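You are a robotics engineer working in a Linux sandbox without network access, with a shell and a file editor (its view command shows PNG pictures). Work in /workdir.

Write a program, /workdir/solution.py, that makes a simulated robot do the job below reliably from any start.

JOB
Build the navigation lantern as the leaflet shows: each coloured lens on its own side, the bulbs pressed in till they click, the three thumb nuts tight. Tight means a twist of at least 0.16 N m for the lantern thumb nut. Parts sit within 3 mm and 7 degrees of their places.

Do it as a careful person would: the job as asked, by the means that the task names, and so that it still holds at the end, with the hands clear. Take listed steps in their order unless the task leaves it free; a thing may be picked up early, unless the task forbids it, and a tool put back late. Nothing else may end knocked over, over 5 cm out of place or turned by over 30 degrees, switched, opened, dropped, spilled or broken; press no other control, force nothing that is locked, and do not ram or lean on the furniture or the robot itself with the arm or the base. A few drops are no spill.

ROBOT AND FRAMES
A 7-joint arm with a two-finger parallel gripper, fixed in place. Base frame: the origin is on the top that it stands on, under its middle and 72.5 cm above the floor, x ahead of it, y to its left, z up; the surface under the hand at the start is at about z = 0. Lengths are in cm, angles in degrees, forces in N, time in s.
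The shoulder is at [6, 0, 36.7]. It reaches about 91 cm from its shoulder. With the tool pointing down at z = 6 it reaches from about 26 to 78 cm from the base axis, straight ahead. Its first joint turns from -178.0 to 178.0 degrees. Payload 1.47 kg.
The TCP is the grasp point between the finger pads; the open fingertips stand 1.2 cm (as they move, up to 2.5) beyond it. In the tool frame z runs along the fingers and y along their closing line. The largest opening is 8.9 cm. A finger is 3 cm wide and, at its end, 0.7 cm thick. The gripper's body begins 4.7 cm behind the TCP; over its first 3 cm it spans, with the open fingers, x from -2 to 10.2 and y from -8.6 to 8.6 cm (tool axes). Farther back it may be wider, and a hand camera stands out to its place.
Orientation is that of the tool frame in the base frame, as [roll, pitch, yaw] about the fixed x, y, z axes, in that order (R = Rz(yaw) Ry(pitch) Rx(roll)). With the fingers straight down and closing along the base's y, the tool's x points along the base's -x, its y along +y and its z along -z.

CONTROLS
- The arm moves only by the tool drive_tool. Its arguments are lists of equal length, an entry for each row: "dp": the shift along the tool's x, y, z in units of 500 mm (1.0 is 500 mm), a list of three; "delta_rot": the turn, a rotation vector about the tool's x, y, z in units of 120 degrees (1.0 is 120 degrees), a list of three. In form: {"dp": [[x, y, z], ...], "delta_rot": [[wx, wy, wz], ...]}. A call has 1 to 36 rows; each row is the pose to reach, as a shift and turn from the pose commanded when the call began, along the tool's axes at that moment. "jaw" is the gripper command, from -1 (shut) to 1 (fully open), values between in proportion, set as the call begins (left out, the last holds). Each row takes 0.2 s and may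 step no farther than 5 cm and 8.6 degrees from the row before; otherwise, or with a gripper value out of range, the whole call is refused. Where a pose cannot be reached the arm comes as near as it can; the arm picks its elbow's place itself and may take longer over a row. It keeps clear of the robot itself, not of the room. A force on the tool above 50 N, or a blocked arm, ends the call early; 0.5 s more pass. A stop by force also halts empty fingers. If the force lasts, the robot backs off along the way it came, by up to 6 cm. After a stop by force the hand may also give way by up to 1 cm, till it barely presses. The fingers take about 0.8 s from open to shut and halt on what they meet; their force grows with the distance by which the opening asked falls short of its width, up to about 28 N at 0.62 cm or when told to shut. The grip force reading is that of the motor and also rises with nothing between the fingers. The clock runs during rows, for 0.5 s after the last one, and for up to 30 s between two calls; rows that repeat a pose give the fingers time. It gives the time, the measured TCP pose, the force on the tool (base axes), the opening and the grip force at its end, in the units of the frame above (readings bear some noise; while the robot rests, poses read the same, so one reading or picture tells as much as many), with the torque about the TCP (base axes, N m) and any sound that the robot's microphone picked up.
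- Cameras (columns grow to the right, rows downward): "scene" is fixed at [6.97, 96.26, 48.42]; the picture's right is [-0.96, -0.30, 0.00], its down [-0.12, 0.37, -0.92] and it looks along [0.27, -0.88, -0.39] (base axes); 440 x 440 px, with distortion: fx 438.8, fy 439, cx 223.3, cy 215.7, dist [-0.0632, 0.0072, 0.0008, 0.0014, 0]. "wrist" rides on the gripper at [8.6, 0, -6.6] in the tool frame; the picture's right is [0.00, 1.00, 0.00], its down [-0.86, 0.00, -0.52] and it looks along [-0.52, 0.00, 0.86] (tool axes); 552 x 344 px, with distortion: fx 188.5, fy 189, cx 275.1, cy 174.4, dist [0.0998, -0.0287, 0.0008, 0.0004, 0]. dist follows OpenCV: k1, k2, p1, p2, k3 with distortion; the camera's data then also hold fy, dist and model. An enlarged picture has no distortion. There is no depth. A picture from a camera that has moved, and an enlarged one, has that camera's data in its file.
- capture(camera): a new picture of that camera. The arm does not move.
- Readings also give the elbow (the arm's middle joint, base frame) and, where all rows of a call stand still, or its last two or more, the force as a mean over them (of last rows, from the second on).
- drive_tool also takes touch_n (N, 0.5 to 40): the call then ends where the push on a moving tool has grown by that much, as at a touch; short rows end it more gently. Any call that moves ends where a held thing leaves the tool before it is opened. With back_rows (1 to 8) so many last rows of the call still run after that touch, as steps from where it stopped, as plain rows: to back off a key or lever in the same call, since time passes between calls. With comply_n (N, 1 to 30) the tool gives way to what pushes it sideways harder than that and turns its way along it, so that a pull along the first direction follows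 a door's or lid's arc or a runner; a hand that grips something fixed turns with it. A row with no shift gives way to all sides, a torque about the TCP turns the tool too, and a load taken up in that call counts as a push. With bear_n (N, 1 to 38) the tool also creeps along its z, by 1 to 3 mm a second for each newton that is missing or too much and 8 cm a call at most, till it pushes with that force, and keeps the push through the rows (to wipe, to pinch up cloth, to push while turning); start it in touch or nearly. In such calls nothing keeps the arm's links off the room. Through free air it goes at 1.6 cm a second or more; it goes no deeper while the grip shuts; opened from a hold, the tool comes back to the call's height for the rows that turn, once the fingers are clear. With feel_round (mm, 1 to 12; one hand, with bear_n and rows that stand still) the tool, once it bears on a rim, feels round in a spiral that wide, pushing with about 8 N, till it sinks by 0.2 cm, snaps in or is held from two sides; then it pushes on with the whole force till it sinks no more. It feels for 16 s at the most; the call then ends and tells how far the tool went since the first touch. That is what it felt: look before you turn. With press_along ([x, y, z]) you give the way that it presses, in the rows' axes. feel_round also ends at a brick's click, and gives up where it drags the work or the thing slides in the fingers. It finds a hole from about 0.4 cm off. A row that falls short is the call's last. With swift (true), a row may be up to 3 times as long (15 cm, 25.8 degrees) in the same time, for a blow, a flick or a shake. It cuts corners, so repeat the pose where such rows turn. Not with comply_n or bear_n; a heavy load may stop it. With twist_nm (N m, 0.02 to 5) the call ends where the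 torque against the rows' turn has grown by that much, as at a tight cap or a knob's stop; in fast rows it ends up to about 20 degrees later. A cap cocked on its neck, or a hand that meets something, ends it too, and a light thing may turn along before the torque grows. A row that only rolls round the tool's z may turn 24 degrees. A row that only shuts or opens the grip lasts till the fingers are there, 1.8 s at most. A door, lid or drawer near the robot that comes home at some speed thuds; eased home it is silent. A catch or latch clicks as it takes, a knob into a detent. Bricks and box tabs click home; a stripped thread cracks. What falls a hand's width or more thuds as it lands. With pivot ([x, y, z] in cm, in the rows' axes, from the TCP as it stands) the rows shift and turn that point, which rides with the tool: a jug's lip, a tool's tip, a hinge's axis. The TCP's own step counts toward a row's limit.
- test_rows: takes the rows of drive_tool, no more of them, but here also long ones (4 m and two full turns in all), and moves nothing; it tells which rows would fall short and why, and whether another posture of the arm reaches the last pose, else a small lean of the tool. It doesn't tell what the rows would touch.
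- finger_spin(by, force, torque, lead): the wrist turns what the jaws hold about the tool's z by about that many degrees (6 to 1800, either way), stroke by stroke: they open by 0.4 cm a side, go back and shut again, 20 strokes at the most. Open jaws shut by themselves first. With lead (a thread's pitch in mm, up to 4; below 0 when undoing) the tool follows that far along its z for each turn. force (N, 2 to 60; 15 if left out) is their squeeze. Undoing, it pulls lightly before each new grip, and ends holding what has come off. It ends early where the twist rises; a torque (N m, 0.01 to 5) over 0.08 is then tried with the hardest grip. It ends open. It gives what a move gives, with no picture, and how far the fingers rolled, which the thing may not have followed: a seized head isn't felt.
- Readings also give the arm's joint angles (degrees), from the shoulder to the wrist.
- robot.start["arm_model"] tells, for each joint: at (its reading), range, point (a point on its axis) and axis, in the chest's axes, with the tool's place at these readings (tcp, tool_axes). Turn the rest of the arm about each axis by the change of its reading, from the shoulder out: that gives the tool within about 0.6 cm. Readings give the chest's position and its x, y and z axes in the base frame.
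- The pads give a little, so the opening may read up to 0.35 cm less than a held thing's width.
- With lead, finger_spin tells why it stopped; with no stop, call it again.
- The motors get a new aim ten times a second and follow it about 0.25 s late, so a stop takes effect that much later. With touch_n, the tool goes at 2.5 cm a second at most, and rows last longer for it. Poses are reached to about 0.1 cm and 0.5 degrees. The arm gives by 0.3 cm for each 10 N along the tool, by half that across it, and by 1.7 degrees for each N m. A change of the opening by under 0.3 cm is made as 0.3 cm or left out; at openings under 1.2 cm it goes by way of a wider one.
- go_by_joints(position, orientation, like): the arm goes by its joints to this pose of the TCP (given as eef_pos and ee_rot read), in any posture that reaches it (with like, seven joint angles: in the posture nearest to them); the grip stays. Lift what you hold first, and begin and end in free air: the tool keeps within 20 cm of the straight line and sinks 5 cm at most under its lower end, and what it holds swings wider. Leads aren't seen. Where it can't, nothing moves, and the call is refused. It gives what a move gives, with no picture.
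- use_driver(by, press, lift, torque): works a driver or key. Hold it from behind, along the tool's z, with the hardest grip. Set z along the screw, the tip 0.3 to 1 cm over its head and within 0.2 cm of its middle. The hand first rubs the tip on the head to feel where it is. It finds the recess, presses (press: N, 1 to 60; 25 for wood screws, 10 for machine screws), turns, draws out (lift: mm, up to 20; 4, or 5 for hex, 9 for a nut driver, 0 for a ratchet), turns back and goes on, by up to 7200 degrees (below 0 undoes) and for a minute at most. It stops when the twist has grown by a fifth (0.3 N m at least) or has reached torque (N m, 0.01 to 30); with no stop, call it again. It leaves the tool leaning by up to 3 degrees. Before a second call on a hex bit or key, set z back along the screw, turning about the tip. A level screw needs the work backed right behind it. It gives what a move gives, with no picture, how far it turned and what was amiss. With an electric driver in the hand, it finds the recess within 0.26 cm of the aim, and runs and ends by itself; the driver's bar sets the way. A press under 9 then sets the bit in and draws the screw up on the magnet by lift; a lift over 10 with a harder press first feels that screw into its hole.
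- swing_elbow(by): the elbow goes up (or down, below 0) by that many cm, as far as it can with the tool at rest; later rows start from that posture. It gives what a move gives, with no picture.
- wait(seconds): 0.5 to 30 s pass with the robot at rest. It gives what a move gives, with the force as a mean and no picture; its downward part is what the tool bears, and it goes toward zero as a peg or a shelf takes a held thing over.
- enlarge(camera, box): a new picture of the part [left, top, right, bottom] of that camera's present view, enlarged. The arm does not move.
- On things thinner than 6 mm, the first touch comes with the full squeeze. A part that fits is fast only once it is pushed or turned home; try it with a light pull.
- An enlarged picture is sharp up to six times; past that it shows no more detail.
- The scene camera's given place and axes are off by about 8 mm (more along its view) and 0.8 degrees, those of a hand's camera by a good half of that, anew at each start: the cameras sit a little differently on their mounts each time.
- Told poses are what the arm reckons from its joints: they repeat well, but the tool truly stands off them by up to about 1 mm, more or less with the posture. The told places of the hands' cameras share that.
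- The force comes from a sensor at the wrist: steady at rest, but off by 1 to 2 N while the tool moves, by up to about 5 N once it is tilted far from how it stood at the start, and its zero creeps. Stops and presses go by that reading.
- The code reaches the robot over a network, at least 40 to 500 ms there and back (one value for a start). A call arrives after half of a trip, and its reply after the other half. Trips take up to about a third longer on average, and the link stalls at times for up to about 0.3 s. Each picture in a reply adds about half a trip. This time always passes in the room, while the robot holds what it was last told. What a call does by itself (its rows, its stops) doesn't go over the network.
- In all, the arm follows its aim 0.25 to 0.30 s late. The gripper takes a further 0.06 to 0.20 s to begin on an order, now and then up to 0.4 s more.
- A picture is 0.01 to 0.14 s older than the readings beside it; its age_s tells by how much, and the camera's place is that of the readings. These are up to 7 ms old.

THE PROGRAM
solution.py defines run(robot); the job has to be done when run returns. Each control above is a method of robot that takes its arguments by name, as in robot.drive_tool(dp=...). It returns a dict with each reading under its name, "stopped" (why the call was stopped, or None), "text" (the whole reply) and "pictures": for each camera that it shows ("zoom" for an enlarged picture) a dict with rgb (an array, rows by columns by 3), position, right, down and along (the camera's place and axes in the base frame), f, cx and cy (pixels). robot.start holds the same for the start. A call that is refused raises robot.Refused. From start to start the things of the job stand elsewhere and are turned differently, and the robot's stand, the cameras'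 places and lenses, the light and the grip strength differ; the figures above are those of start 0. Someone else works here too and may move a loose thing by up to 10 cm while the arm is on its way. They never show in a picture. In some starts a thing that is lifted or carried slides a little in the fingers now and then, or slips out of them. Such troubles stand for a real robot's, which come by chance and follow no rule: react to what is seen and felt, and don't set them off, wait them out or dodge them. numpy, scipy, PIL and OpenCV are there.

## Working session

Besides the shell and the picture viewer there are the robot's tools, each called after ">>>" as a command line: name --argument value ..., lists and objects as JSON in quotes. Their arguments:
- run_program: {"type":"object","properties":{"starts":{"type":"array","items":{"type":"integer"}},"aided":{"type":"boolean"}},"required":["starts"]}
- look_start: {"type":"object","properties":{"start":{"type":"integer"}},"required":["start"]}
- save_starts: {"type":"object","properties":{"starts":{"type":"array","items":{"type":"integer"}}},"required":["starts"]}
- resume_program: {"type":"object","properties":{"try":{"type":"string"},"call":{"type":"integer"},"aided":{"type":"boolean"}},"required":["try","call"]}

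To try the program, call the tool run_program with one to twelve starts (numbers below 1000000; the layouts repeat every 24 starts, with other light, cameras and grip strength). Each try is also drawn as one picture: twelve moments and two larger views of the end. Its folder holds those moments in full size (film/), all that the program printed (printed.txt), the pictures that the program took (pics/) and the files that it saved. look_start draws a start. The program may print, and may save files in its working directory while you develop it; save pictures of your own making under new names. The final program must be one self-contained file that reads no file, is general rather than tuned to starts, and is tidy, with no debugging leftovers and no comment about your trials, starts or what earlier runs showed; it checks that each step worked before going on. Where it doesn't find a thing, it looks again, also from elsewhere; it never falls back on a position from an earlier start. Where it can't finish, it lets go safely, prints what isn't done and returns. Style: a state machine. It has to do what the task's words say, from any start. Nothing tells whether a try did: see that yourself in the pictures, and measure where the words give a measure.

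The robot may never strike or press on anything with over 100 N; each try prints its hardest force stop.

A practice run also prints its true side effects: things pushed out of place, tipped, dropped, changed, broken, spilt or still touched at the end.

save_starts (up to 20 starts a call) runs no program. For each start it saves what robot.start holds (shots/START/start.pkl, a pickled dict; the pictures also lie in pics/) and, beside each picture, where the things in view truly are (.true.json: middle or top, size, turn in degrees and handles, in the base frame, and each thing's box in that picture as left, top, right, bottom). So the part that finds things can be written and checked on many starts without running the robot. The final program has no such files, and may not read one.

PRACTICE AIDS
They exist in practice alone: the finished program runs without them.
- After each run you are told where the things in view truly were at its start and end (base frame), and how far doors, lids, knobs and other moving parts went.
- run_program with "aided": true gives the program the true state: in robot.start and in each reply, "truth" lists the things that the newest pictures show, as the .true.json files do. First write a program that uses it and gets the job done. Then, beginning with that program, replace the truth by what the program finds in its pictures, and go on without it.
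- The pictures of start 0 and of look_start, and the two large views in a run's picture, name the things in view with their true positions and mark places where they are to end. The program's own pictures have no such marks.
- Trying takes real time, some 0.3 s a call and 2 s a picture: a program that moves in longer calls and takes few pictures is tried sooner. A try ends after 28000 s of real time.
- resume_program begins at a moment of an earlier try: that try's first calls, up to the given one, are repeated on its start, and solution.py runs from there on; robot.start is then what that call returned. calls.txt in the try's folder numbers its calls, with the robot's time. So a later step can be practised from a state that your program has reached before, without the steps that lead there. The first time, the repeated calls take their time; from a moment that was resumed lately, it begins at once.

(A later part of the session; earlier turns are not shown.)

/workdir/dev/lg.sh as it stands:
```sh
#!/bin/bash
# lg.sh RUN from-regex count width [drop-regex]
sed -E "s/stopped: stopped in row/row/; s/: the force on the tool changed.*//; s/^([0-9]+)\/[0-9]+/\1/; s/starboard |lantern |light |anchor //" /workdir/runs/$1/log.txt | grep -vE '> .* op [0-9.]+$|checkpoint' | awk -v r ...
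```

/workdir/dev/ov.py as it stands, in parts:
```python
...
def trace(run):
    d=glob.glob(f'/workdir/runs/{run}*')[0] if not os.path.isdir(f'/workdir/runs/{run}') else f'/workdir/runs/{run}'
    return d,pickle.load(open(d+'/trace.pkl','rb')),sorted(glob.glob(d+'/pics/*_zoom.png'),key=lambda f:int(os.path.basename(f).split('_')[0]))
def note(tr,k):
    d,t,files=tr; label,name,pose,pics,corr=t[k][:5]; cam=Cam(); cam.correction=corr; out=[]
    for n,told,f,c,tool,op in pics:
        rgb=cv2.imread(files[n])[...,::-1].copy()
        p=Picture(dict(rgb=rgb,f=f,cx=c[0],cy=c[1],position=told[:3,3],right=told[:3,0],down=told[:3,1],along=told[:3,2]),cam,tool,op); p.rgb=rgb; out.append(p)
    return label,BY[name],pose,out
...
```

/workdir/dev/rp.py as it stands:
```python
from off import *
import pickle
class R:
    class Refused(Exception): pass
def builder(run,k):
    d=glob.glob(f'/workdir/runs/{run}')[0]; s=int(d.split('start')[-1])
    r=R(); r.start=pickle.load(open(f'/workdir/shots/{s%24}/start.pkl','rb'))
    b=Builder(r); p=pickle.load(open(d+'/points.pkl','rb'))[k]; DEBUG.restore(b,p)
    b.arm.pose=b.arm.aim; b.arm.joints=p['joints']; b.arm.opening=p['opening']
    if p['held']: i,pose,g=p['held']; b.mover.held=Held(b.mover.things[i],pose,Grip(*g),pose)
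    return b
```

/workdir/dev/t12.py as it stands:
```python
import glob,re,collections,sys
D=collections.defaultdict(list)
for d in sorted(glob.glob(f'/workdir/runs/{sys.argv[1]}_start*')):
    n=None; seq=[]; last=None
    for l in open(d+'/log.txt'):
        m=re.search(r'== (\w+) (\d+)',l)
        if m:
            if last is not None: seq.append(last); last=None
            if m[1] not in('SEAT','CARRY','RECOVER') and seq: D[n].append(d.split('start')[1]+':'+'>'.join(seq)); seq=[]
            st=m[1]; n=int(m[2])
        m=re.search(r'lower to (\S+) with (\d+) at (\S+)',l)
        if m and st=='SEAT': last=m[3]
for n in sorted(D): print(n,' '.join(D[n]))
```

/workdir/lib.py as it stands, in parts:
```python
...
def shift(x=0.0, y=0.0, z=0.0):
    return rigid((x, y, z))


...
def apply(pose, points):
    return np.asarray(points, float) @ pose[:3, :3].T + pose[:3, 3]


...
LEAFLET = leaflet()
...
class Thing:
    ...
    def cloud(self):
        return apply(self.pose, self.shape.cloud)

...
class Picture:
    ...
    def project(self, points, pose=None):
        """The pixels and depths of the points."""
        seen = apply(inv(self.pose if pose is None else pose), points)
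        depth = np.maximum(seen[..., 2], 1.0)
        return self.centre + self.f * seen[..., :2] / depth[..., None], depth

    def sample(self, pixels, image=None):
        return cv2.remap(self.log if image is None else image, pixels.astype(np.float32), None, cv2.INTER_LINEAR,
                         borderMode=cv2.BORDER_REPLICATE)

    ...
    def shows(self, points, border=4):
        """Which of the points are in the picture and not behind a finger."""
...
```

>>> run_program --starts '[24,25,28,29,30,33,39,41,42,43,45,46]'

```text
start 24: the program ran to its end; ended at 1722 s after 735 calls; force stops 0; side effects: none; picture: runs/029_start24/film.png
truly, at the start (base frame, cm): lantern base middle [32.4, 7.0, 7.5], turned 88.0 degrees; red port lens middle [20.5, 23.0, 3.2], turned -90.0 degrees; light screen middle [20.5, -10.5, 3.1], turned -90.0 degrees; white stern lens middle [26.6, 25.5, 3.2], turned 85.0 degrees; light screen middle [20.5, -18.5, 3.1], turned -90.0 degrees; light screen middle [20.5, -26.5, 3.1], turned -90.0 degrees; middle deck middle [39.3, -15.4, 2.6], turned -90.0 degrees; round anchor lens middle [40.0, 21.6, 3.2], turned 105.0 degrees; lantern top middle [37.6, 43.0, 2.6], turned 38.0 degrees; lantern bulb middle [31.8, -4.1, 0.8], turned 63.0 degrees; lantern bulb middle [28.8, -17.2, 1.7], turned -39.0 degrees; lantern bulb middle [26.5, -21.5, 2.7], turned -90.0 degrees; lantern bulb middle [31.5, -35.5, 0.8], turned 12.0 degrees; lantern thumb nut middle [38.0, -24.9, 1.7], turned 97.0 degrees; lantern thumb nut middle [33.3, -31.0, 1.7], turned -25.0 degrees; lantern thumb nut middle [42.7, -29.1, 1.7], turned 151.0 degrees
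truly, at the end (base frame, cm): lantern base middle [32.4, 7.0, 7.5], turned 88.0 degrees; white stern lens middle [28.3, 7.1, 5.6], turned 88.0 degrees; green starboard lens middle [34.9, 3.1, 5.6], turned -148.0 degrees; light screen middle [35.1, 6.8, 5.6], turned 178.0 degrees; middle deck middle [32.4, 7.0, 8.8], turned 88.0 degrees; round anchor lens middle [32.2, 7.0, 10.6], turned 77.0 degrees; lantern top middle [32.4, 6.9, 14.1], turned 89.0 degrees; lantern thumb nut middle [30.5, 12.0, 14.1], turned -49.0 degrees; lantern thumb nut middle [37.8, 6.8, 14.2], turned 133.0 degrees; lantern thumb nut middle [30.2, 2.0, 14.2], turned 21.0 degrees; lens board middle [31.5, 30.0, 0.8], turned -90.0 degrees; leaflet middle [59.4, 7.2, 13.3], turned -90.0 degrees; bulb board middle [31.5, -19.0, 1.1], turned -90.0 degrees
The lantern is built and its three nuts are tight.

start 25: the program ran to its end; ended at 538 s after 272 calls; force stops 0; side effects: none; picture: runs/029_start25/film.png
truly, at the start (base frame, cm): lantern base middle [38.9, -24.3, 7.5], turned 97.0 degrees; red port lens middle [19.0, -6.8, 3.2], turned -89.0 degrees; light screen middle [20.5, -40.5, 3.1], turned -90.0 degrees; white stern lens middle [23.2, 3.4, 3.2], turned -94.0 degrees; light screen middle [20.5, -48.5, 3.1], turned -90.0 degrees; green starboard lens middle [18.7, 6.7, 3.2], turned -89.0 degrees; light screen middle [20.5, -56.5, 3.1], turned -90.0 degrees; middle deck middle [35.8, -41.5, 2.6], turned 0.0 degrees; round anchor lens middle [40.5, -9.4, 3.2], turned 43.0 degrees; lantern top middle [37.8, 11.1, 2.9], turned 67.0 degrees; lantern bulb middle [46.7, -39.1, 1.3], turned 28.0 degrees; lantern bulb middle [37.0, -50.9, 1.7], turned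 49.0 degrees; lantern bulb middle [42.6, -64.9, 0.8], turned -84.0 degrees; lantern bulb middle [30.8, -66.7, 0.8], turned -1.0 degrees; lantern thumb nut middle [38.7, -55.4, 1.7], turned -154.0 degrees; lantern thumb nut middle [40.0, -61.3, 1.7], turned 166.0 degrees
truly, at the end (base frame, cm): lantern base middle [38.9, -24.3, 7.5], turned 97.0 degrees; red port lens middle [19.0, -6.8, 3.2], turned -89.0 degrees; light screen middle [20.5, -40.5, 3.1], turned -90.0 degrees; white stern lens middle [23.2, 3.4, 3.2], turned -94.0 degrees; light screen middle [20.5, -48.5, 3.1], turned -90.0 degrees; green starboard lens middle [18.7, 6.7, 3.2], turned -89.0 degrees; light screen middle [20.5, -56.5, 3.1], turned -90.0 degrees; middle deck middle [35.8, -41.5, 2.6], turned 0.0 degrees; round anchor lens middle [40.5, -9.4, 3.2], turned 43.0 degrees; lantern top middle [37.8, 11.1, 2.9], turned 67.0 degrees; lantern bulb middle [46.7, -39.1, 1.3], turned 28.0 degrees; lantern bulb middle [37.0, -50.9, 1.7], turned 49.0 degrees; lantern bulb middle [42.6, -64.9, 0.8], turned -84.0 degrees; lantern bulb middle [30.8, -66.7, 0.8], turned -1.0 degrees; lantern thumb nut middle [38.7, -55.4, 1.7], turned -154.0 degrees; lantern thumb nut middle [40.0, -61.3, 1.7], turned 166.0 degrees
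Giving up: no sight of the leaflet. Not done: bulb, bulb, bulb, light screen, light screen, light screen, green starboard lens, white stern lens, red port lens, middle deck, bulb, round anchor lens, lantern top, thumb nut, thumb nut, thumb nut, tightening the nuts.

start 28: the program ran to its end; ended at 1898 s after 836 calls; force stops 0; side effects: none; picture: runs/029_start28/film.png
truly, at the start (base frame, cm): lantern base middle [35.5, 5.6, 7.5], turned 89.0 degrees; red port lens middle [19.8, 23.3, 3.2], turned -92.0 degrees; light screen middle [20.5, -10.5, 3.1], turned -90.0 degrees; white stern lens middle [25.9, 23.6, 3.2], turned -92.0 degrees; light screen middle [20.5, -18.5, 3.1], turned -90.0 degrees; green starboard lens middle [20.3, 36.8, 3.2], turned -92.0 degrees; light screen middle [20.5, -26.5, 3.1], turned -90.0 degrees; middle deck middle [38.3, -13.2, 2.6], turned -90.0 degrees; round anchor lens middle [41.0, 23.5, 3.2], turned 73.0 degrees; lantern top middle [35.7, 39.9, 2.9], turned -78.0 degrees; lantern bulb middle [26.5, -9.5, 2.7], turned -90.0 degrees; lantern bulb middle [24.3, -6.1, 1.7], turned 0.0 degrees; lantern bulb middle [35.2, -28.4, 1.7], turned 143.0 degrees; lantern bulb middle [26.5, -27.5, 2.7], turned -90.0 degrees; lantern thumb nut middle [35.3, -24.0, 1.7], turned 7.0 degrees; lantern thumb nut middle [35.9, -33.5, 1.2], turned 177.0 degrees
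truly, at the end (base frame, cm): lantern base middle [35.5, 5.6, 7.5], turned 89.0 degrees; red port lens middle [38.2, 9.4, 5.7], turned -34.0 degrees; white stern lens middle [31.3, 5.8, 5.7], turned 89.0 degrees; middle deck middle [35.6, 5.6, 8.9], turned 89.0 degrees; round anchor lens middle [35.5, 5.6, 10.7], turned 36.0 degrees; lantern top middle [35.5, 5.7, 14.2], turned 89.0 degrees; lantern thumb nut middle [33.5, 10.6, 14.7], turned 59.0 degrees; lantern thumb nut middle [25.8, 35.6, 2.1], turned -110.0 degrees; lantern thumb nut middle [40.9, 5.5, 14.7], turned -165.0 degrees; lens board middle [31.1, 29.9, 0.8], turned -92.0 degrees; davit crank handle middle [60.0, 49.5, 2.0], turned -86.0 degrees; leaflet middle [59.1, 8.9, 13.3], turned -92.0 degrees
Giving up: the thumb nut was picked up many times in vain. Not done: thumb nut, tightening the nuts.

start 29: the program ran to its end; ended at 2127 s after 897 calls; force stops 0; side effects: none; picture: runs/029_start29/film.png
truly, at the start (base frame, cm): lantern base middle [30.6, -29.2, 7.5], turned -93.0 degrees; red port lens middle [20.5, -12.0, 3.2], turned -90.0 degrees; light screen middle [20.5, -45.5, 3.1], turned -90.0 degrees; white stern lens middle [26.6, -11.5, 3.2], turned -90.0 degrees; light screen middle [20.5, -53.5, 3.1], turned -90.0 degrees; green starboard lens middle [20.5, 1.5, 3.2], turned -90.0 degrees; light screen middle [20.5, -61.5, 3.1], turned -90.0 degrees; middle deck middle [37.2, -47.1, 2.6], turned -14.0 degrees; round anchor lens middle [43.4, -15.5, 3.2], turned -22.0 degrees; lantern top middle [33.0, 8.5, 2.5], turned -118.0 degrees; lantern bulb middle [32.6, -64.1, 1.7], turned 142.0 degrees; lantern bulb middle [25.8, -37.8, 0.8], turned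 -91.0 degrees; lantern bulb middle [39.2, -58.0, 1.7], turned 140.0 degrees; lantern bulb middle [31.7, -68.7, 0.8], turned 16.0 degrees; lantern thumb nut middle [34.8, -58.3, 1.7], turned 29.0 degrees; lantern thumb nut middle [37.4, -66.5, 1.7], turned 109.0 degrees
truly, at the end (base frame, cm): lantern base middle [30.6, -29.2, 7.5], turned -93.0 degrees; red port lens middle [27.9, -32.9, 5.6], turned 143.0 degrees; white stern lens middle [34.7, -29.4, 5.6], turned -92.0 degrees; green starboard lens middle [28.3, -25.3, 5.6], turned 31.0 degrees; middle deck middle [30.6, -29.2, 8.8], turned -92.0 degrees; round anchor lens middle [30.7, -29.2, 10.6], turned -104.0 degrees; lantern top middle [30.6, -29.2, 14.1], turned -93.0 degrees; lantern thumb nut middle [25.2, -29.0, 14.1], turned 11.0 degrees; lantern thumb nut middle [32.4, -34.3, 14.1], turned 172.0 degrees; lantern thumb nut middle [32.9, -24.3, 14.1], turned -35.0 degrees; lens board middle [31.5, -5.0, 0.8], turned -90.0 degrees; bulb board middle [31.4, -54.0, 1.1], turned -90.0 degrees; leaflet middle [59.4, -27.7, 13.3], turned -88.0 degrees
The lantern is built and its three nuts are tight.

start 30: the program ran to its end; ended at 1826 s after 921 calls; force stops 0; side effects: none; picture: runs/029_start30/film.png
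truly, at the start (base frame, cm): lantern base middle [36.3, -31.3, 7.5], turned 177.0 degrees; red port lens middle [52.6, -20.1, 3.2], turned -176.0 degrees; light screen middle [19.5, -20.5, 3.1], turned 180.0 degrees; white stern lens middle [52.2, -32.3, 3.2], turned 162.0 degrees; light screen middle [11.5, -20.5, 3.1], turned 180.0 degrees; green starboard lens middle [66.1, -19.0, 3.2], turned -176.0 degrees; light screen middle [3.5, -20.5, 3.1], turned 180.0 degrees; middle deck middle [16.8, -38.3, 2.6], turned 180.0 degrees; round anchor lens middle [55.9, -43.7, 3.2], turned -102.0 degrees; lantern top middle [73.6, -30.3, 2.5], turned 96.0 degrees; lantern bulb middle [22.6, -23.5, 1.7], turned -168.0 degrees; lantern bulb middle [-1.9, -42.8, 1.7], turned -57.0 degrees; lantern bulb middle [8.5, -26.5, 2.7], turned 180.0 degrees; lantern bulb middle [-6.1, -25.8, 0.8], turned 0.0 degrees; lantern thumb nut middle [5.5, -36.3, 1.7], turned -58.0 degrees; lantern thumb nut middle [6.3, -46.3, 1.1], turned -10.0 degrees
truly, at the end (base frame, cm): lantern base middle [36.2, -31.3, 7.5], turned 177.0 degrees; white stern lens middle [35.9, -35.5, 5.6], turned 176.0 degrees; green starboard lens middle [40.2, -29.0, 5.6], turned -60.0 degrees; middle deck middle [36.3, -31.2, 8.8], turned 177.0 degrees; round anchor lens middle [36.3, -31.3, 10.6], turned -106.0 degrees; lantern top middle [36.3, -31.2, 14.1], turned 177.0 degrees; lantern thumb nut middle [31.1, -33.1, 14.1], turned -65.0 degrees; lantern thumb nut middle [41.1, -33.7, 14.1], turned 121.0 degrees; lantern thumb nut middle [36.6, -25.9, 14.1], turned 48.0 degrees; leaflet middle [34.6, -59.4, 13.3], turned 179.0 degrees; bulb board middle [11.0, -31.6, 1.1], turned 180.0 degrees; lens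 board middle [60.4, -30.5, 0.8], turned -176.0 degrees
The lantern is built and its three nuts are tight.

start 33: the program ran to its end; ended at 1827 s after 837 calls; force stops 0; side effects: none; picture: runs/029_start33/film.png
truly, at the start (base frame, cm): lantern base middle [38.8, 14.7, 7.5], turned -5.0 degrees; red port lens middle [21.6, 32.5, 3.2], turned -85.0 degrees; light screen middle [20.5, -0.5, 3.1], turned -90.0 degrees; white stern lens middle [27.6, 33.6, 3.2], turned -85.0 degrees; light screen middle [20.5, -8.5, 3.1], turned -90.0 degrees; green starboard lens middle [20.4, 45.9, 3.2], turned -85.0 degrees; light screen middle [20.5, -16.5, 3.1], turned -90.0 degrees; middle deck middle [38.3, -3.2, 2.6], turned -90.0 degrees; round anchor lens middle [41.8, 36.7, 3.2], turned 158.0 degrees; lantern top middle [34.4, 51.3, 2.9], turned 142.0 degrees; lantern bulb middle [29.4, -0.8, 1.7], turned -57.0 degrees; lantern bulb middle [33.3, -19.4, 1.7], turned 19.0 degrees; lantern bulb middle [39.1, -20.0, 1.7], turned -30.0 degrees; lantern bulb middle [26.5, -17.5, 2.7], turned -90.0 degrees; lantern thumb nut middle [34.6, -13.7, 1.7], turned 95.0 degrees; lantern thumb nut middle [44.2, -13.0, 1.7], turned 45.0 degrees
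truly, at the end (base frame, cm): lantern base middle [38.8, 14.7, 7.5], turned -5.0 degrees; white stern lens middle [39.1, 18.9, 5.6], turned -5.0 degrees; green starboard lens middle [34.9, 12.4, 5.6], turned 120.0 degrees; middle deck middle [38.9, 14.7, 8.8], turned -5.0 degrees; round anchor lens middle [38.9, 14.8, 10.6], turned -121.0 degrees; lantern top middle [38.8, 14.8, 14.1], turned -5.0 degrees; lantern thumb nut middle [34.0, 17.2, 14.1], turned 54.0 degrees; lantern thumb nut middle [44.0, 16.4, 14.1], turned -156.0 degrees; lantern thumb nut middle [38.4, 9.3, 14.1], turned -118.0 degrees; leaflet middle [59.1, 14.6, 13.3], turned -90.0 degrees; lens board middle [32.0, 40.5, 0.8], turned -85.0 degrees; bulb board middle [31.5, -9.0, 1.1], turned -90.0 degrees
The lantern is built and its three nuts are tight.

start 39: the program ran to its end; ended at 1735 s after 730 calls; force stops 0; side effects: none; picture: runs/029_start39/film.png
truly, at the start (base frame, cm): lantern base middle [34.8, -4.9, 7.5], turned 88.0 degrees; red port lens middle [18.9, 14.6, 3.2], turned -94.0 degrees; light screen middle [20.5, -20.5, 3.1], turned -90.0 degrees; white stern lens middle [25.0, 14.7, 3.2], turned -94.0 degrees; light screen middle [20.5, -28.5, 3.1], turned -90.0 degrees; green starboard lens middle [19.9, 28.1, 3.2], turned -94.0 degrees; light screen middle [20.5, -36.5, 3.1], turned -90.0 degrees; middle deck middle [38.3, -23.2, 2.6], turned -90.0 degrees; round anchor lens middle [39.7, 9.2, 3.2], turned -178.0 degrees; lantern top middle [35.4, 30.4, 2.9], turned -108.0 degrees; lantern bulb middle [25.7, -17.0, 1.7], turned -27.0 degrees; lantern bulb middle [26.5, -25.5, 2.7], turned -90.0 degrees; lantern bulb middle [49.7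, -36.2, 0.8], turned 132.0 degrees; lantern bulb middle [30.0, -39.2, 1.7], turned 34.0 degrees; lantern thumb nut middle [36.2, -32.5, 1.7], turned -162.0 degrees; lantern thumb nut middle [39.3, -41.3, 1.7], turned -28.0 degrees
truly, at the end (base frame, cm): lantern base middle [34.8, -4.9, 7.5], turned 88.0 degrees; red port lens middle [37.5, -1.2, 5.6], turned -36.0 degrees; white stern lens middle [30.7, -4.8, 5.6], turned 89.0 degrees; middle deck middle [34.8, -4.9, 8.8], turned 88.0 degrees; round anchor lens middle [34.8, -4.9, 10.6], turned 166.0 degrees; lantern top middle [34.8, -4.9, 14.1], turned 87.0 degrees; lantern thumb nut middle [40.2, -5.1, 14.1], turned 54.0 degrees; lantern thumb nut middle [32.9, 0.2, 14.1], turned 169.0 degrees; lantern thumb nut middle [32.5, -9.8, 14.1], turned -51.0 degrees; leaflet middle [57.9, -5.1, 13.3], turned -89.0 degrees; bulb board middle [31.5, -29.0, 1.1], turned -90.0 degrees; lens board middle [30.4, 20.8, 0.8], turned -94.0 degrees
The lantern is built and its three nuts are tight.

start 41: the program ran to its end; ended at 1820 s after 669 calls; force stops 0; side effects: none; picture: runs/029_start41/film.png
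truly, at the start (base frame, cm): lantern base middle [29.5, 45.5, 7.5], turned -90.0 degrees; red port lens middle [19.8, 62.2, 3.2], turned -86.0 degrees; light screen middle [20.5, 29.5, 3.1], turned -90.0 degrees; white stern lens middle [34.6, 63.8, 3.2], turned 179.0 degrees; light screen middle [20.5, 21.5, 3.1], turned -90.0 degrees; green starboard lens middle [18.9, 75.7, 3.2], turned -86.0 degrees; light screen middle [20.5, 13.5, 3.1], turned -90.0 degrees; middle deck middle [38.3, 26.8, 2.6], turned -90.0 degrees; round anchor lens middle [43.4, 56.1, 2.8], turned -106.0 degrees; lantern top middle [30.7, 78.4, 2.7], turned 164.0 degrees; lantern bulb middle [26.5, 30.5, 2.7], turned -90.0 degrees; lantern bulb middle [40.2, 11.0, 1.7], turned -166.0 degrees; lantern bulb middle [45.3, 10.6, 1.7], turned 94.0 degrees; lantern bulb middle [31.4, 3.5, 0.8], turned 121.0 degrees; lantern thumb nut middle [35.4, 16.2, 1.7], turned -177.0 degrees; lantern thumb nut middle [42.6, 16.7, 1.7], turned 55.0 degrees
truly, at the end (base frame, cm): lantern base middle [29.5, 45.5, 7.5], turned -90.0 degrees; red port lens middle [27.0, 41.7, 5.6], turned 146.0 degrees; white stern lens middle [33.7, 45.6, 5.6], turned -90.0 degrees; green starboard lens middle [26.9, 49.3, 5.6], turned 33.0 degrees; middle deck middle [29.4, 45.6, 8.8], turned -90.0 degrees; round anchor lens middle [29.5, 45.7, 10.6], turned 35.0 degrees; lantern top middle [29.6, 45.5, 14.1], turned -90.0 degrees; lantern thumb nut middle [31.6, 40.5, 14.1], turned -69.0 degrees; lantern thumb nut middle [24.1, 45.5, 14.1], turned -36.0 degrees; lantern thumb nut middle [31.6, 50.5, 14.1], turned 51.0 degrees; lens board middle [30.4, 69.9, 0.8], turned -86.0 degrees; bulb board middle [31.5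, 21.0, 1.1], turned -90.0 degrees; leaflet middle [58.3, 50.4, 13.3], turned -91.0 degrees
The lantern is built and its three nuts are tight.

start 42: the program ran to its end; ended at 1772 s after 748 calls; force stops 0; side effects: none; picture: runs/029_start42/film.png
truly, at the start (base frame, cm): lantern base middle [30.5, -32.9, 7.5], turned -88.0 degrees; red port lens middle [20.5, -17.0, 3.2], turned -90.0 degrees; light screen middle [20.5, -50.5, 3.1], turned -90.0 degrees; white stern lens middle [26.6, -16.5, 3.2], turned -90.0 degrees; light screen middle [20.5, -58.5, 3.1], turned -90.0 degrees; green starboard lens middle [20.5, -3.5, 3.2], turned -90.0 degrees; light screen middle [20.5, -66.5, 3.1], turned -90.0 degrees; middle deck middle [38.3, -53.2, 2.6], turned -90.0 degrees; round anchor lens middle [45.2, -22.9, 2.8], turned 30.0 degrees; lantern top middle [43.5, -2.2, 2.5], turned 157.0 degrees; lantern bulb middle [25.1, -45.5, 1.5], turned 90.0 degrees; lantern bulb middle [26.5, -55.5, 2.7], turned -90.0 degrees; lantern bulb middle [36.1, -65.6, 1.7], turned 43.0 degrees; lantern bulb middle [30.7, -69.3, 1.7], turned 68.0 degrees; lantern thumb nut middle [29.2, -50.4, 1.7], turned -2.0 degrees; lantern thumb nut middle [42.6, -70.3, 1.7], turned -80.0 degrees
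truly, at the end (base frame, cm): lantern base middle [30.4, -32.8, 7.5], turned -87.0 degrees; red port lens middle [28.1, -36.7, 5.6], turned 149.0 degrees; white stern lens middle [34.7, -32.7, 5.6], turned -88.0 degrees; middle deck middle [30.4, -32.8, 8.8], turned -87.0 degrees; round anchor lens middle [30.4, -32.9, 10.6], turned 20.0 degrees; lantern top middle [30.4, -32.9, 14.1], turned -87.0 degrees; lantern thumb nut middle [25.0, -33.1, 14.1], turned 114.0 degrees; lantern thumb nut middle [32.2, -27.7, 14.1], turned 159.0 degrees; lantern thumb nut middle [32.7, -37.7, 14.1], turned -64.0 degrees; lens board middle [31.5, -10.0, 0.8], turned -90.0 degrees; leaflet middle [59.9, -34.2, 13.3], turned -90.0 degrees; bulb board middle [31.5, -59.0, 1.1], turned -90.0 degrees
The lantern is built and its three nuts are tight.

start 43: the program ran to its end; ended at 1701 s after 749 calls; force stops 0; side effects: none; picture: runs/029_start43/film.png
truly, at the start (base frame, cm): lantern base middle [36.5, -28.7, 7.5], turned -174.0 degrees; red port lens middle [54.2, -21.1, 3.2], turned 177.0 degrees; light screen middle [19.5, -20.5, 3.1], turned 180.0 degrees; white stern lens middle [64.2, -27.3, 3.2], turned 161.0 degrees; light screen middle [11.5, -20.5, 3.1], turned 180.0 degrees; green starboard lens middle [67.7, -21.8, 3.2], turned 177.0 degrees; light screen middle [3.5, -20.5, 3.1], turned 180.0 degrees; middle deck middle [16.8, -38.3, 2.6], turned 180.0 degrees; round anchor lens middle [52.5, -39.3, 3.2], turned -177.0 degrees; lantern top middle [72.6, -41.8, 2.8], turned -33.0 degrees; lantern bulb middle [20.5, -26.5, 2.7], turned 180.0 degrees; lantern bulb middle [26.3, -22.4, 0.8], turned 13.0 degrees; lantern bulb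 middle [2.7, -53.9, 0.8], turned 104.0 degrees; lantern bulb middle [-4.6, -30.0, 0.8], turned -19.0 degrees; lantern thumb nut middle [5.5, -32.5, 1.7], turned 180.0 degrees; lantern thumb nut middle [6.0, -45.0, 1.7], turned 45.0 degrees
truly, at the end (base frame, cm): lantern base middle [36.5, -28.7, 7.5], turned -174.0 degrees; red port lens middle [32.5, -26.5, 5.6], turned 62.0 degrees; white stern lens middle [36.9, -32.8, 5.6], turned -174.0 degrees; green starboard lens middle [40.1, -25.9, 5.6], turned -51.0 degrees; middle deck middle [36.5, -28.6, 8.8], turned -174.0 degrees; round anchor lens middle [36.6, -28.6, 10.7], turned 72.0 degrees; lantern top middle [36.4, -28.8, 14.2], turned -174.0 degrees; lantern thumb nut middle [41.6, -30.2, 14.3], turned -75.0 degrees; lantern thumb nut middle [31.7, -31.3, 14.1], turned 173.0 degrees; lantern thumb nut middle [35.9, -23.3, 14.2], turned -85.0 degrees; leaflet middle [35.5, -59.5, 13.3], turned 180.0 degrees; bulb board middle [11.0, -31.5, 1.1], turned 180.0 degrees; lens board middle [60.7, -32.5, 0.8], turned 177.0 degrees
The lantern is built and its three nuts are tight.

start 45: the program ran to its end; ended at 1652 s after 698 calls; force stops 0; side effects: none; picture: runs/029_start45/film.png
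truly, at the start (base frame, cm): lantern base middle [31.5, -14.9, 7.5], turned -87.0 degrees; red port lens middle [18.8, 6.6, 3.2], turned -97.0 degrees; light screen middle [20.5, -30.5, 3.1], turned -90.0 degrees; white stern lens middle [26.0, 21.5, 3.2], turned -75.0 degrees; light screen middle [20.5, -38.5, 3.1], turned -90.0 degrees; green starboard lens middle [20.4, 20.0, 3.2], turned -97.0 degrees; light screen middle [20.5, -46.5, 3.1], turned -90.0 degrees; middle deck middle [38.3, -33.2, 2.6], turned -90.0 degrees; round anchor lens middle [31.7, 6.0, 3.2], turned -18.0 degrees; lantern top middle [45.5, 17.1, 2.2], turned -18.0 degrees; lantern bulb middle [24.0, -27.3, 1.7], turned -2.0 degrees; lantern bulb middle [29.0, -37.1, 1.7], turned 57.0 degrees; lantern bulb middle [26.5, -41.5, 2.7], turned -90.0 degrees; lantern bulb middle [30.5, -46.2, 1.7], turned -15.0 degrees; lantern thumb nut middle [43.7, -49.1, 1.7], turned 47.0 degrees; lantern thumb nut middle [35.4, -47.1, 1.7], turned -70.0 degrees
truly, at the end (base frame, cm): lantern base middle [31.5, -14.9, 7.5], turned -87.0 degrees; red port lens middle [29.1, -18.9, 5.6], turned 149.0 degrees; white stern lens middle [35.6, -14.8, 5.6], turned -87.0 degrees; middle deck middle [31.4, -14.9, 8.8], turned -87.0 degrees; round anchor lens middle [31.5, -14.9, 10.6], turned -82.0 degrees; lantern top middle [31.4, -15.0, 14.1], turned -87.0 degrees; lantern thumb nut middle [33.3, -9.8, 14.1], turned -121.0 degrees; lantern thumb nut middle [26.1, -15.2, 14.1], turned 106.0 degrees; lantern thumb nut middle [33.8, -19.8, 14.1], turned 87.0 degrees; bulb board middle [31.5, -39.0, 1.1], turned -90.0 degrees; leaflet middle [58.2, -19.7, 13.3], turned -92.0 degrees; lens board middle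 [30.6, 12.3, 0.8], turned -97.0 degrees
The lantern is built and its three nuts are tight.

start 46: the program ran to its end; ended at 836 s after 527 calls; force stops 0; side effects: none; picture: runs/029_start46/film.png
truly, at the start (base frame, cm): lantern base middle [29.3, -29.2, 7.5], turned -92.0 degrees; red port lens middle [20.5, -12.0, 3.2], turned -90.0 degrees; light screen middle [20.5, -45.5, 3.1], turned -90.0 degrees; white stern lens middle [26.3, -12.7, 3.2], turned 70.0 degrees; light screen middle [20.5, -53.5, 3.1], turned -90.0 degrees; green starboard lens middle [20.5, 1.5, 3.2], turned -90.0 degrees; light screen middle [20.5, -61.5, 3.1], turned -90.0 degrees; middle deck middle [38.3, -48.2, 2.6], turned -90.0 degrees; round anchor lens middle [41.9, -11.8, 3.2], turned 165.0 degrees; lantern top middle [42.0, 2.7, 2.7], turned -49.0 degrees; lantern bulb middle [26.5, -44.5, 2.7], turned -90.0 degrees; lantern bulb middle [43.0, -58.8, 1.7], turned -85.0 degrees; lantern bulb middle [26.5, -56.5, 2.7], turned -90.0 degrees; lantern bulb middle [30.0, -66.6, 1.7], turned 172.0 degrees; lantern thumb nut middle [34.0, -60.3, 1.7], turned 148.0 degrees; lantern thumb nut middle [38.4, -60.3, 1.7], turned -13.0 degrees
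truly, at the end (base frame, cm): lantern base middle [29.5, -27.5, 7.5], turned -92.0 degrees; red port lens middle [20.5, -12.0, 3.2], turned -90.0 degrees; light screen middle [20.7, -45.5, 3.1], turned -90.0 degrees; white stern lens middle [26.3, -12.7, 3.2], turned 70.0 degrees; light screen middle [33.4, -12.6, 3.1], turned -32.0 degrees; green starboard lens middle [20.5, 1.5, 3.2], turned -90.0 degrees; light screen middle [20.6, -61.5, 3.1], turned -90.0 degrees; middle deck middle [38.3, -48.2, 2.6], turned -90.0 degrees; round anchor lens middle [41.9, -11.8, 3.2], turned 165.0 degrees; lantern top middle [42.0, 2.7, 2.7], turned -49.0 degrees; lantern bulb middle [27.9, -29.8, 5.3], turned -45.0 degrees; lantern bulb middle [27.8, -27.0, 5.2], turned 28.0 degrees; lantern bulb middle [32.3, -27.7, 5.3], turned -92.0 degrees; lantern bulb middle [30.1, -66.4, 1.7], turned 82.0 degrees; lantern thumb nut middle [34.1, -60.3, 1.7], turned 148.0 degrees; lantern thumb nut middle [38.5, -60.3, 1.7], turned -13.0 degrees
Giving up: the light screen met something over its seat. Not done: light screen, light screen, light screen, green starboard lens, white stern lens, red port lens, middle deck, bulb, round anchor lens, lantern top, thumb nut, thumb nut, thumb nut, tightening the nuts.
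```

```bash
cd /workdir; ls runs | tail -3; dev/lg.sh 029_start25 '.' 26 150; grep -c SETBACK runs/029_start*/log.txt | tr '\n' ' '; echo; grep SETBACK runs/029_start{24,29,30,33,39,41,42,43,45}/log.txt | cut -c10-120; python dev/t12.py 029 | cut -c1-260
```

```text
029_start43
029_start45
029_start46
0 == SURVEY 0
9 #0 scenery leaflet (81.92 -7.72 -0.05|h132.2 t0.0) 0.27
23 #1 scenery leaflet (55.09 -79.52 -0.03|h-1.2 t0.0) 0.29
23 SETBACK no sight of the leaflet
23 == RECOVER 0
34 == SURVEY 0
42 #2 scenery leaflet (68.39 18.96 -0.05|h-135.7 t0.0) 0.18
56 #3 scenery leaflet (68.58 -64.08 -0.07|h-130.8 t0.0) 0.27
56 SETBACK no sight of the leaflet
56 == RECOVER 0
68 == SURVEY 0
76 #4 scenery leaflet (57.71 -43.66 -0.05|h-9.1 t0.0) 0.26
90 #5 scenery leaflet (-18.95 -53.84 -0.07|h-0.9 t0.0) 0.23
90 SETBACK no sight of the leaflet
90 == RECOVER 0
101 == SURVEY 0
110 #6 scenery leaflet (87.77 2.48 -0.06|h-120.6 t0.0) 0.23
123 #7 scenery leaflet (54.13 -57.99 -0.06|h9.4 t0.0) 0.27
123 SETBACK no sight of the leaflet
123 == RECOVER 0
137 == SURVEY 0
144 #8 scenery leaflet (71.20 16.03 -0.06|h-129.3 t0.0) 0.21
158 #9 scenery leaflet (-17.99 -60.76 -0.05|h-0.3 t0.0) 0.22
158 SETBACK no sight of the leaflet
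158 == RECOVER 0
169 == SURVEY 0
runs/029_start24/log.txt:2 runs/029_start25/log.txt:17 runs/029_start28/log.txt:0 runs/029_start29/log.txt:7 runs/029_start30/log.txt:10 runs/029_start33/log.txt:2 runs/029_start39/log.txt:0 runs/029_start41/log.txt:1 runs/029_start42/log.txt:1 runs/029_start43/log.txt:5 runs/029_start45/log.txt:0 runs/029_start46/log.txt:19 
start24/log.txt:495/912 SETBACK the fingers did not get down to the light screen
start24/log.txt:767/1342 SETBACK the bulb has gone from its place
start29/log.txt:178/377 SETBACK the fingers did not get down to the bulb
start29/log.txt:426/808 SETBACK the bulb is not where it was
start29/log.txt:435/819 SETBACK the bulb has gone from its place
start29/log.txt:1061/1773 SETBACK the round anchor lens has gone from its place
start29/log.txt:1086/1806 SETBACK the round anchor lens has gone from its place
start29/log.txt:1107/1838 SETBACK no way to grasp the round anchor lens
start29/log.txt:1128/1857 SETBACK the round anchor lens has gone from its place
start30/log.txt:37/56 SETBACK the views of the base do not agree
start30/log.txt:77/126 SETBACK the views of the base do not agree
start30/log.txt:117/199 SETBACK the views of the base do not agree
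start30/log.txt:155/268 SETBACK the views of the base do not agree
start30/log.txt:468/845 SETBACK the light screen did not come up
start30/log.txt:702/1240 SETBACK the white stern lens met something over its seat
start30/log.txt:716/1271 SETBACK the white stern lens met something over its seat
start30/log.txt:745/1316 SETBACK the white stern lens is not where it was
start30/log.txt:751/1326 SETBACK the white stern lens has gone from its place
start30/log.txt:838/1464 SETBACK the red port lens did not come up
start33/log.txt:452/945 SETBACK the light screen is not where it was
start33/log.txt:460/955 SETBACK the light screen has gone from its place
start41/log.txt:473/853 SETBACK the fingers did not get down to the light screen
start42/log.txt:790/1437 SETBACK the arm could not follow its way
start43/log.txt:283/583 SETBACK the bulb is not where it was
start43/log.txt:309/626 SETBACK the bulb is not where it was
start43/log.txt:334/661 SETBACK the bulb is not where it was
start43/log.txt:361/701 SETBACK the bulb is not where it was
start43/log.txt:386/739 SETBACK the bulb is not where it was
0 24:-0.07 28:-0.01 29:-0.01 30:0.06 33:0.12 39:-0.08 41:0.08 42:-0.04 43:0.08 45:-0.05 46:0.01
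1 24:0.05 28:0.02 29:0.05 30:0.09 33:0.08 39:-0.04 41:0.15 42:0.15 43:-0.04 45:0.07 46:0.08
2 24:0.08 28:0.89>0.96>0.07 29:0.14 30:-0.05 33:0.09 39:0.06 41:0.10 42:0.05 43:-0.05 45:0.09 46:1.06>-0.00
3 24:0.05 28:0.76>0.72>0.20 29:-0.05 30:0.15 33:-0.04 39:0.03 41:-0.01 42:0.13 43:-0.08 45:0.02 46:3.74>3.73>-0.03 46:3.74>3.52>0.00 46:3.62>3.61>-0.00 46:3.62>3.63>0.04 46:3.52>3.54>0.02 46:3.94>3.95>0.22 46:3.58>3.58>-0.03
4 24:-0.01 28:0.52>0.03 29:-0.09 30:0.00 33:0.75>0.04 39:0.02 41:-0.03 42:0.01 43:-0.04 45:0.19
5 24:-0.08 28:0.68>-0.03 29:-0.03 30:0.82>0.33 33:1.23>1.23>0.03 33:0.03 39:0.02 41:0.05 42:-0.00 43:-0.16 45:0.57>0.66>-0.09
6 24:-0.04 28:0.03 29:-0.05 30:0.30 33:-0.04 39:-0.04 41:-0.01 42:0.52>0.07 43:0.20 45:-0.03
7 24:0.61>0.66>0.72>0.25 28:0.00 29:0.00 30:0.55>1.15>1.26>1.25 30:0.41>0.12 33:0.15 39:0.47>0.01 41:0.05 42:-0.05 43:0.08 45:1.24>0.10
8 24:-0.07 28:-0.03 29:0.14 30:0.03 33:0.12 39:0.34 41:0.04 42:0.50>0.01 43:0.54>0.43>0.07 45:-0.01
9 24:-0.01 28:0.08 29:0.01 30:-0.01 33:-0.00 39:-0.06 41:0.01 42:0.00 43:-0.03 45:-0.02
10 24:0.07 28:0.06 29:0.03 30:0.92>0.97>-0.16 33:0.02 39:-0.02 41:-0.02 42:0.05 43:0.03 45:0.06
11 24:0.09 28:0.02 29:0.07 30:0.38>0.05 33:0.02 39:-0.02 41:0.10 42:0.01 43:0.03 45:0.07
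12 24:0.02 28:0.04 29:0.01 30:0.04 33:0.01 39:-0.04 41:0.03 42:0.02 43:-0.02 45:0.00
13 24:0.90>0.95>-0.02 28:-0.04 29:-0.02 30:-0.01 33:0.84>0.87>-0.02 39:0.86>0.88>0.84>0.89>0.92>0.91>-0.02 41:0.02 42:0.07 43:-0.08 45:-0.02
14 24:0.00 28:0.85>0.90>0.85>1.14>1.00>1.03>0.05 29:-0.03 30:0.01 33:0.80>0.94>-0.02 39:0.82>0.85>-0.07 41:0.86>0.89>0.03 42:-0.02 43:-0.04 45:-0.01
15 24:-0.01 29:0.82>0.85>-0.09 30:0.05 33:0.06 39:-0.08 41:0.01 42:0.03 43:0.01 45:0.00
```

```bash
cd /workdir; cat dev/sv.py | head -20; grep -E 'screwed|inspect thumb nut|inspect lantern top|check (lantern top|round|middle)|inspect middle' runs/029_start43/log.txt | tail -28 | cut -c1-120
```

```text
"""sv.py RUN note : overview overlays, big"""
from ov import *
tr=trace(sys.argv[1]); label,shape,pose,pics=note(tr,int(sys.argv[2])); ims=[]
for p in pics[:4]:
    im=p.rgb.copy()
    for x,y in outline(shape.edges,pose,p).pixels: cv2.circle(im,(int(round(x*8)),int(round(y*8))),7,(255,0,255),-1,cv2.LINE_AA,3)
    print(im.shape, support(shape,pose,[p]), len(outline(shape.edges,pose,p).points))
    ims.append(im)
while len(ims)%2: ims.append(0*ims[0])
cv2.imwrite('/workdir/pics/v.png',np.vstack([np.hstack(ims[i:i+2]) for i in range(0,len(ims),2)])[...,::-1])
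1008/1725 #194 inspect thumb nut (6.15 -44.92 1.04|h-1.3 t1.2) 0.81 [0.81 0.8]
1040/1779 #202 inspect thumb nut (5.60 -32.49 1.02|h-10.9 t0.8) 0.87 [0.87 0.87]
1069/1830 #210 inspect thumb nut (31.80 -31.19 14.16|h33.9 t1.7) 0.87 [0 0.87]
1137/2032 screwed 1000.00 False [31.8 -31.3 16.7]
1197/2235 screwed 960.00 False [31.7 -31.2 16.4]
1234/2350 screwed 484.00 False [31.8 -31.2 16.1]
1242/2359 #212 inspect thumb nut (31.87 -31.08 13.31|h-5.2 t3.8) 0.84 [0 0.84]
1248/2365 #213 inspect thumb nut (35.99 -23.26 14.10|h54.3 t1.3) 0.87 [0 0.87]
1317/2504 screwed 1000.00 False [35.9 -23.3 16.6]
1377/2659 screwed 680.00 False [35.9 -23.3 16.4]
1390/2699 screwed 17.00 True [35.9 -23.3 16.4]
1396/2706 #215 inspect thumb nut (31.98 -31.13 13.45|h-2.1 t5.9) 0.83 [0 0.83]
1400/2711 #216 inspect thumb nut (35.99 -23.40 13.67|h7.6 t6.2) 0.82 [0 0.82]
1420/2747 screwed 1.00 True [36 -23.4 16.6]
1426/2754 #218 inspect thumb nut (31.83 -31.22 13.44|h-141.4 t0.3) 0.79 [0 0.79]
1433/2760 #219 inspect thumb nut (36.18 -23.25 13.52|h3.9 t6.1) 0.74 [0 0.74]
1438/2765 #220 inspect thumb nut (41.79 -30.17 13.99|h33.6 t1.6) 0.78 [0 0.78]
1510/2914 screwed 1000.00 False [41.7 -30.2 16.6]
1581/3112 screwed 685.00 True [41.8 -30.1 16.2]
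1589/3120 #222 inspect thumb nut (31.86 -31.18 13.38|h-139.6 t2.3) 0.82 [0 0.82]
1595/3127 #223 inspect thumb nut (36.15 -23.10 13.67|h-167.0 t7.1) 0.79 [0 0.79]
1620/3193 screwed 61.00 True [36 -23.3 16.5]
1626/3199 #225 inspect thumb nut (31.83 -31.21 13.43|h-136.9 t0.3) 0.78 [0 0.78]
1633/3206 #226 inspect thumb nut (36.09 -23.17 13.55|h1.4 t4.2) 0.78 [0 0.78]
1638/3211 #227 inspect thumb nut (41.76 -30.13 13.59|h-0.9 t2.0) 0.76 [0 0.76]
1660/3268 screwed 28.00 True [35.9 -23.2 16.4]
1679/3312 screwed 1.00 True [41.7 -30.2 16.5]
1698/3354 screwed 21.00 True [31.8 -31.3 16.3]
```

```bash
cd /workdir/dev; OMP_NUM_THREADS=1 python sv.py 029_start25 0
```

```text
(347, 552, 3) 0.2742347810489911 169
(347, 552, 3) 0.0 0
(347, 552, 3) 0.0 0
```

View /workdir/pics/v.png

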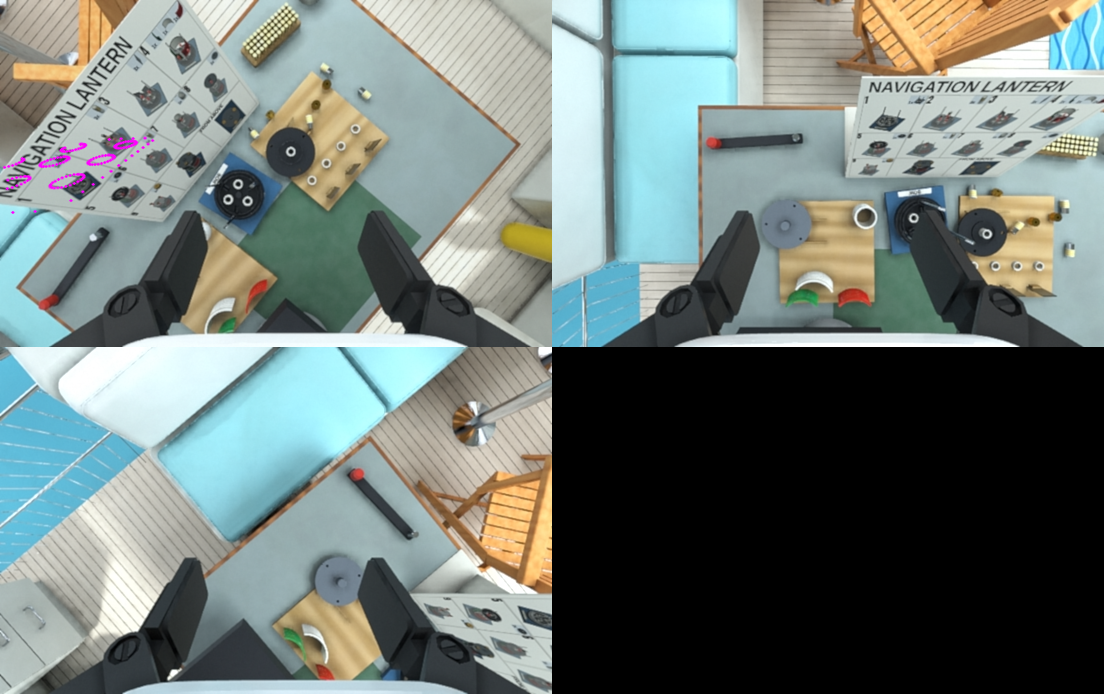

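```bash
cd /workdir/dev; cat > t17.py <<'E'
from rp import *
from ov import trace,note
import json
def lg(px): 
    l=np.log(px.reshape(-1,3)+12.); return np.median(np.c_[l[:,0]-l[:,1],l[:,1]-l[:,2],l[:,1]],0)
for d in sorted(glob.glob('/workdir/runs/02[79]_start*')):
    run=os.path.basename(d); tr=trace(run); k=[i for i,t in enumerate(tr[1]) if t[1]=='leaflet'][-1]
    _,_,pose,pics=note(tr,k)
    if run.endswith('t25'): pose=builder('029_start25',0).mover.things and None or shift(50.5,-26,0); pics=note(tr,0)[3]
    body=np.median([lg(p.rgb[-7:-2,220:330]) for p in pics],0)
    pts=apply(pose,LEAFLET.cloud[::7]); v=[]
    for p in pics:
        s=p.shows(pts)
        if s.sum()>50: 
            l=p.sample(p.project(pts[s])[0][None])[0]; v.append(l)
    l=np.concatenate(v); l=l[l[:,1]>np.percentile(l[:,1],50)]
    paper=np.median(np.c_[l[:,0]-l[:,1],l[:,1]-l[:,2],l[:,1]],0)
    print(run[:3],run[9:].rjust(2),'body',body.round(3),'paper',paper.round(3),(paper-body).round(3))
E
OMP_NUM_THREADS=1 python t17.py
```

```text
027 10 body [-0.075 -0.029  4.234] paper [-0.031  0.042  5.368] [0.044 0.071 1.133]
027 11 body [-0.047 -0.034  4.111] paper [-0.013  0.045  5.29 ] [0.034 0.08  1.179]
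027 12 body [ 0.    -0.004  5.557] paper [0.003 0.045 5.24 ] [ 0.003  0.049 -0.317]
027 13 body [ 0.    -0.038  4.159] paper [0.022 0.042 5.327] [0.022 0.079 1.168]
027 14 body [ 0.019 -0.017  3.951] paper [0.039 0.059 5.208] [0.02  0.077 1.256]
027 16 body [-0.018 -0.035  4.078] paper [0.005 0.05  5.226] [0.023 0.085 1.148]
027  2 body [-0.054 -0.038  4.094] paper [-0.02   0.035  5.281] [0.035 0.073 1.187]
027 20 body [0.029 0.    5.342] paper [0.037 0.041 5.25 ] [ 0.008  0.041 -0.092]
027 23 body [-0.016 -0.031  4.234] paper [0.009 0.049 5.392] [0.025 0.079 1.158]
027  3 body [-0.049 -0.059  4.159] paper [-0.02   0.022  5.363] [0.028 0.08  1.204]
027  7 body [-0.016  0.     4.007] paper [0.018 0.068 5.237] [0.034 0.068 1.23 ]
027  8 body [-0.004  0.     5.481] paper [0.015 0.062 5.242] [ 0.019  0.062 -0.239]
029 24 body [0.062 0.03  5.451] paper [0.059 0.077 5.246] [-0.003  0.047 -0.205]
029 25 body [-0.043 -0.011  5.517] paper [-0.05   0.021  5.365] [-0.007  0.033 -0.153]
029 28 body [-0.007 -0.049  4.205] paper [0.018 0.034 5.357] [0.025 0.083 1.152]
029 29 body [-0.073 -0.066  4.143] paper [-0.042  0.015  5.301] [0.031 0.081 1.158]
029 30 body [-0.043 -0.034  4.174] paper [-0.005  0.042  5.43 ] [0.038 0.076 1.255]
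029 33 body [-0.054 -0.056  4.111] paper [-0.028  0.027  5.292] [0.026 0.082 1.182]
029 39 body [-0.048 -0.047  4.159] paper [-0.022  0.043  5.329] [0.026 0.089 1.17 ]
029 41 body [-0.019 -0.013  5.46 ] paper [-0.019  0.015  5.161] [ 0.     0.028 -0.299]
029 42 body [-0.05  -0.05   4.174] paper [-0.017  0.029  5.322] [0.032 0.08  1.148]
029 43 body [-0.074  0.     4.025] paper [-0.026  0.06   5.332] [0.048 0.06  1.306]
029 45 body [-0.039 -0.044  4.248] paper [-0.009  0.034  5.385] [0.029 0.078 1.137]
029 46 body [-0.028 -0.015  5.549] paper [-0.031  0.021  5.247] [-0.003  0.036 -0.302]
```

```bash
cd /workdir; dev/lg.sh 029_start46 'CHOOSE 2' 150 140 'lower to (1|2)\.[0-9]+ with 4 at (1|2)|== SEAT|in hand' | head -64
```

```text
186 == CHOOSE 2
196 #48 inspect bulb (43.45 -60.53 1.49|h15.8 t87.0) 0.83 [0.83 0.82]
196 == PICK 2
212 travel True [-15 66 -38 101 41 -10 20] [-55 50 0 94 -104 23 128]
212 #49 last look bulb (43.39 -60.50 1.49|h93.8 t87.0) 0.86 [-0.06 0.03 0]
217 closed 1.55 1.60 lean 46.99
218 == CARRY 2
229 travel True [78 57 -66 176 -20 -32 -74] [-11 6 0 165 -122 34 -11]
229 == PARK 2
233    > [33.2 -11.7 4.55] F [-0.5 0.2 -0.7] op 1.55 row 10
233 lower to -0.30 with 3 at 0.02 [-0.5 0.2 -0.7]
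236 == CHOOSE 2
244 travel True [51 68 -106 154 -103 -74 105] [-25 -32 0 173 -2 29 7]
252 #52 inspect bulb (34.25 -13.28 0.87|h-58.7 t1.7) 0.83 [0.82 0.83]
252 == PICK 2
263 #53 last look bulb (34.31 -13.37 0.87|h-58.7 t0.1) 0.82 [0.03 -0.05 0]
267 closed 1.60 1.60 lean 0.09
269 == CARRY 2
275 #56 sight sockets (29.26 -29.24 -0.05|h177.7 t0.0) 0.15 [-0.16 -0.17 0] [0 0 0]
275 SETBACK the sockets are not where they were
275 == RECOVER 2
278 == CARRY 2
281 #59 sight sockets (29.29 -29.25 -0.05|h177.7 t0.0) 0.16 [-0.14 -0.18 0] [0 0 0.04]
288 #61 sight sockets (29.32 -29.02 -0.05|h177.7 t0.0) 0.16 [-0.11 0.06 0] [0 0 0.02]
292    > [27.8 -26.8 8.92] F [-0.2 -0.1 -0.1] op 1.60 row 4
292 lower to -0.30 with 22 at 1.06 [-0.2 -0.1 -0.1]
293 == CARRY 2
298 #65 sight sockets (29.28 -29.25 -0.05|h177.7 t0.0) 0.15 [-0.15 -0.18 0] [0 0 0.06]
298 SETBACK the sockets are not where they were
298 == RECOVER 2
301 == CARRY 2
304 #68 sight sockets (29.39 -29.32 -0.05|h177.6 t0.0) 0.16 [-0.04 -0.24 0] [0 0 -0.05]
311 #70 sight sockets (29.28 -29.15 -0.05|h177.6 t0.0) 0.15 [-0.14 -0.07 0] [0 0 -0.06]
314 lower to -0.30 with 22 at -0.00 [-2.7 -0.3 7.4]
315 lower to -0.50 with 36 at -0.00 [-3.1 0.1 11.2]
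318 == CHECK 2
318 #71 check bulb (27.90 -26.88 3.37|h-167.5 t0.7) 0.93 [-0.07 -0.19 -0.03] 0.25
325 #72 inspect bulb (27.90 -26.88 3.36|h-167.3 t0.6) 0.93 [0.9 0.91 0.93]
325 == CHOOSE 3
331 #73 inspect screen (20.66 -45.40 0.85|h90.2 t0.3) 0.65 [0.65 0.65]
331 == PICK 3
338 #74 last look screen (20.65 -45.36 0.85|h90.1 t0.1) 0.70 [0 0.04 0]
342 closed 0.28 0.30 lean 10.03
343 == CARRY 3
348 #77 sight sockets (29.14 -28.96 -0.05|h177.7 t0.0) 0.08 [-0.29 0.11 0] [0 0 0.02]
353    > [26.4 -29 12.4] F [-0.1 0.2 0.5] op 0.28 row 20
353 lower to 2.30 with 4 at 3.74 [-0.1 0.2 0.5]
353 SETBACK the screen met something over its seat
353 == RECOVER 3
356 == CARRY 3
358 #80 sight sockets (29.14 -28.95 -0.05|h177.7 t0.0) 0.07 [-0.29 0.12 0] [0 0 0.04]
364    > [26.3 -29 12.4] F [0 0.7 1.7] op 0.28 row 20
364 lower to 2.30 with 4 at 3.73 [0 0.7 1.7]
364 SETBACK the screen met something over its seat
364 == RECOVER 3
366 == CARRY 3
372 #83 sight cups (31.70 -53.94 -0.03|h-0.0 t0.0) 0.96 [-0.03 -0.04 0] [0 0 -0.1]
374 #85 sight cups (31.67 -53.93 -0.03|h-0.1 t0.0) 0.95 [-0.06 -0.04 0] [0 0 -0.11]
377 lower to 0.50 with 3 at 0.55 [0 0 0.3]
378 lower to -0.15 with 3 at -0.03 [0.1 0.2 2.3]
380 == CHOOSE 3
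386 #86 inspect screen (20.69 -45.60 0.86|h90.1 t0.4) 0.69 [0.69 0.69]
386 == PICK 3
392 #87 last look screen (20.75 -45.58 0.86|h89.9 t0.1) 0.72 [0.04 0.03 0]
```

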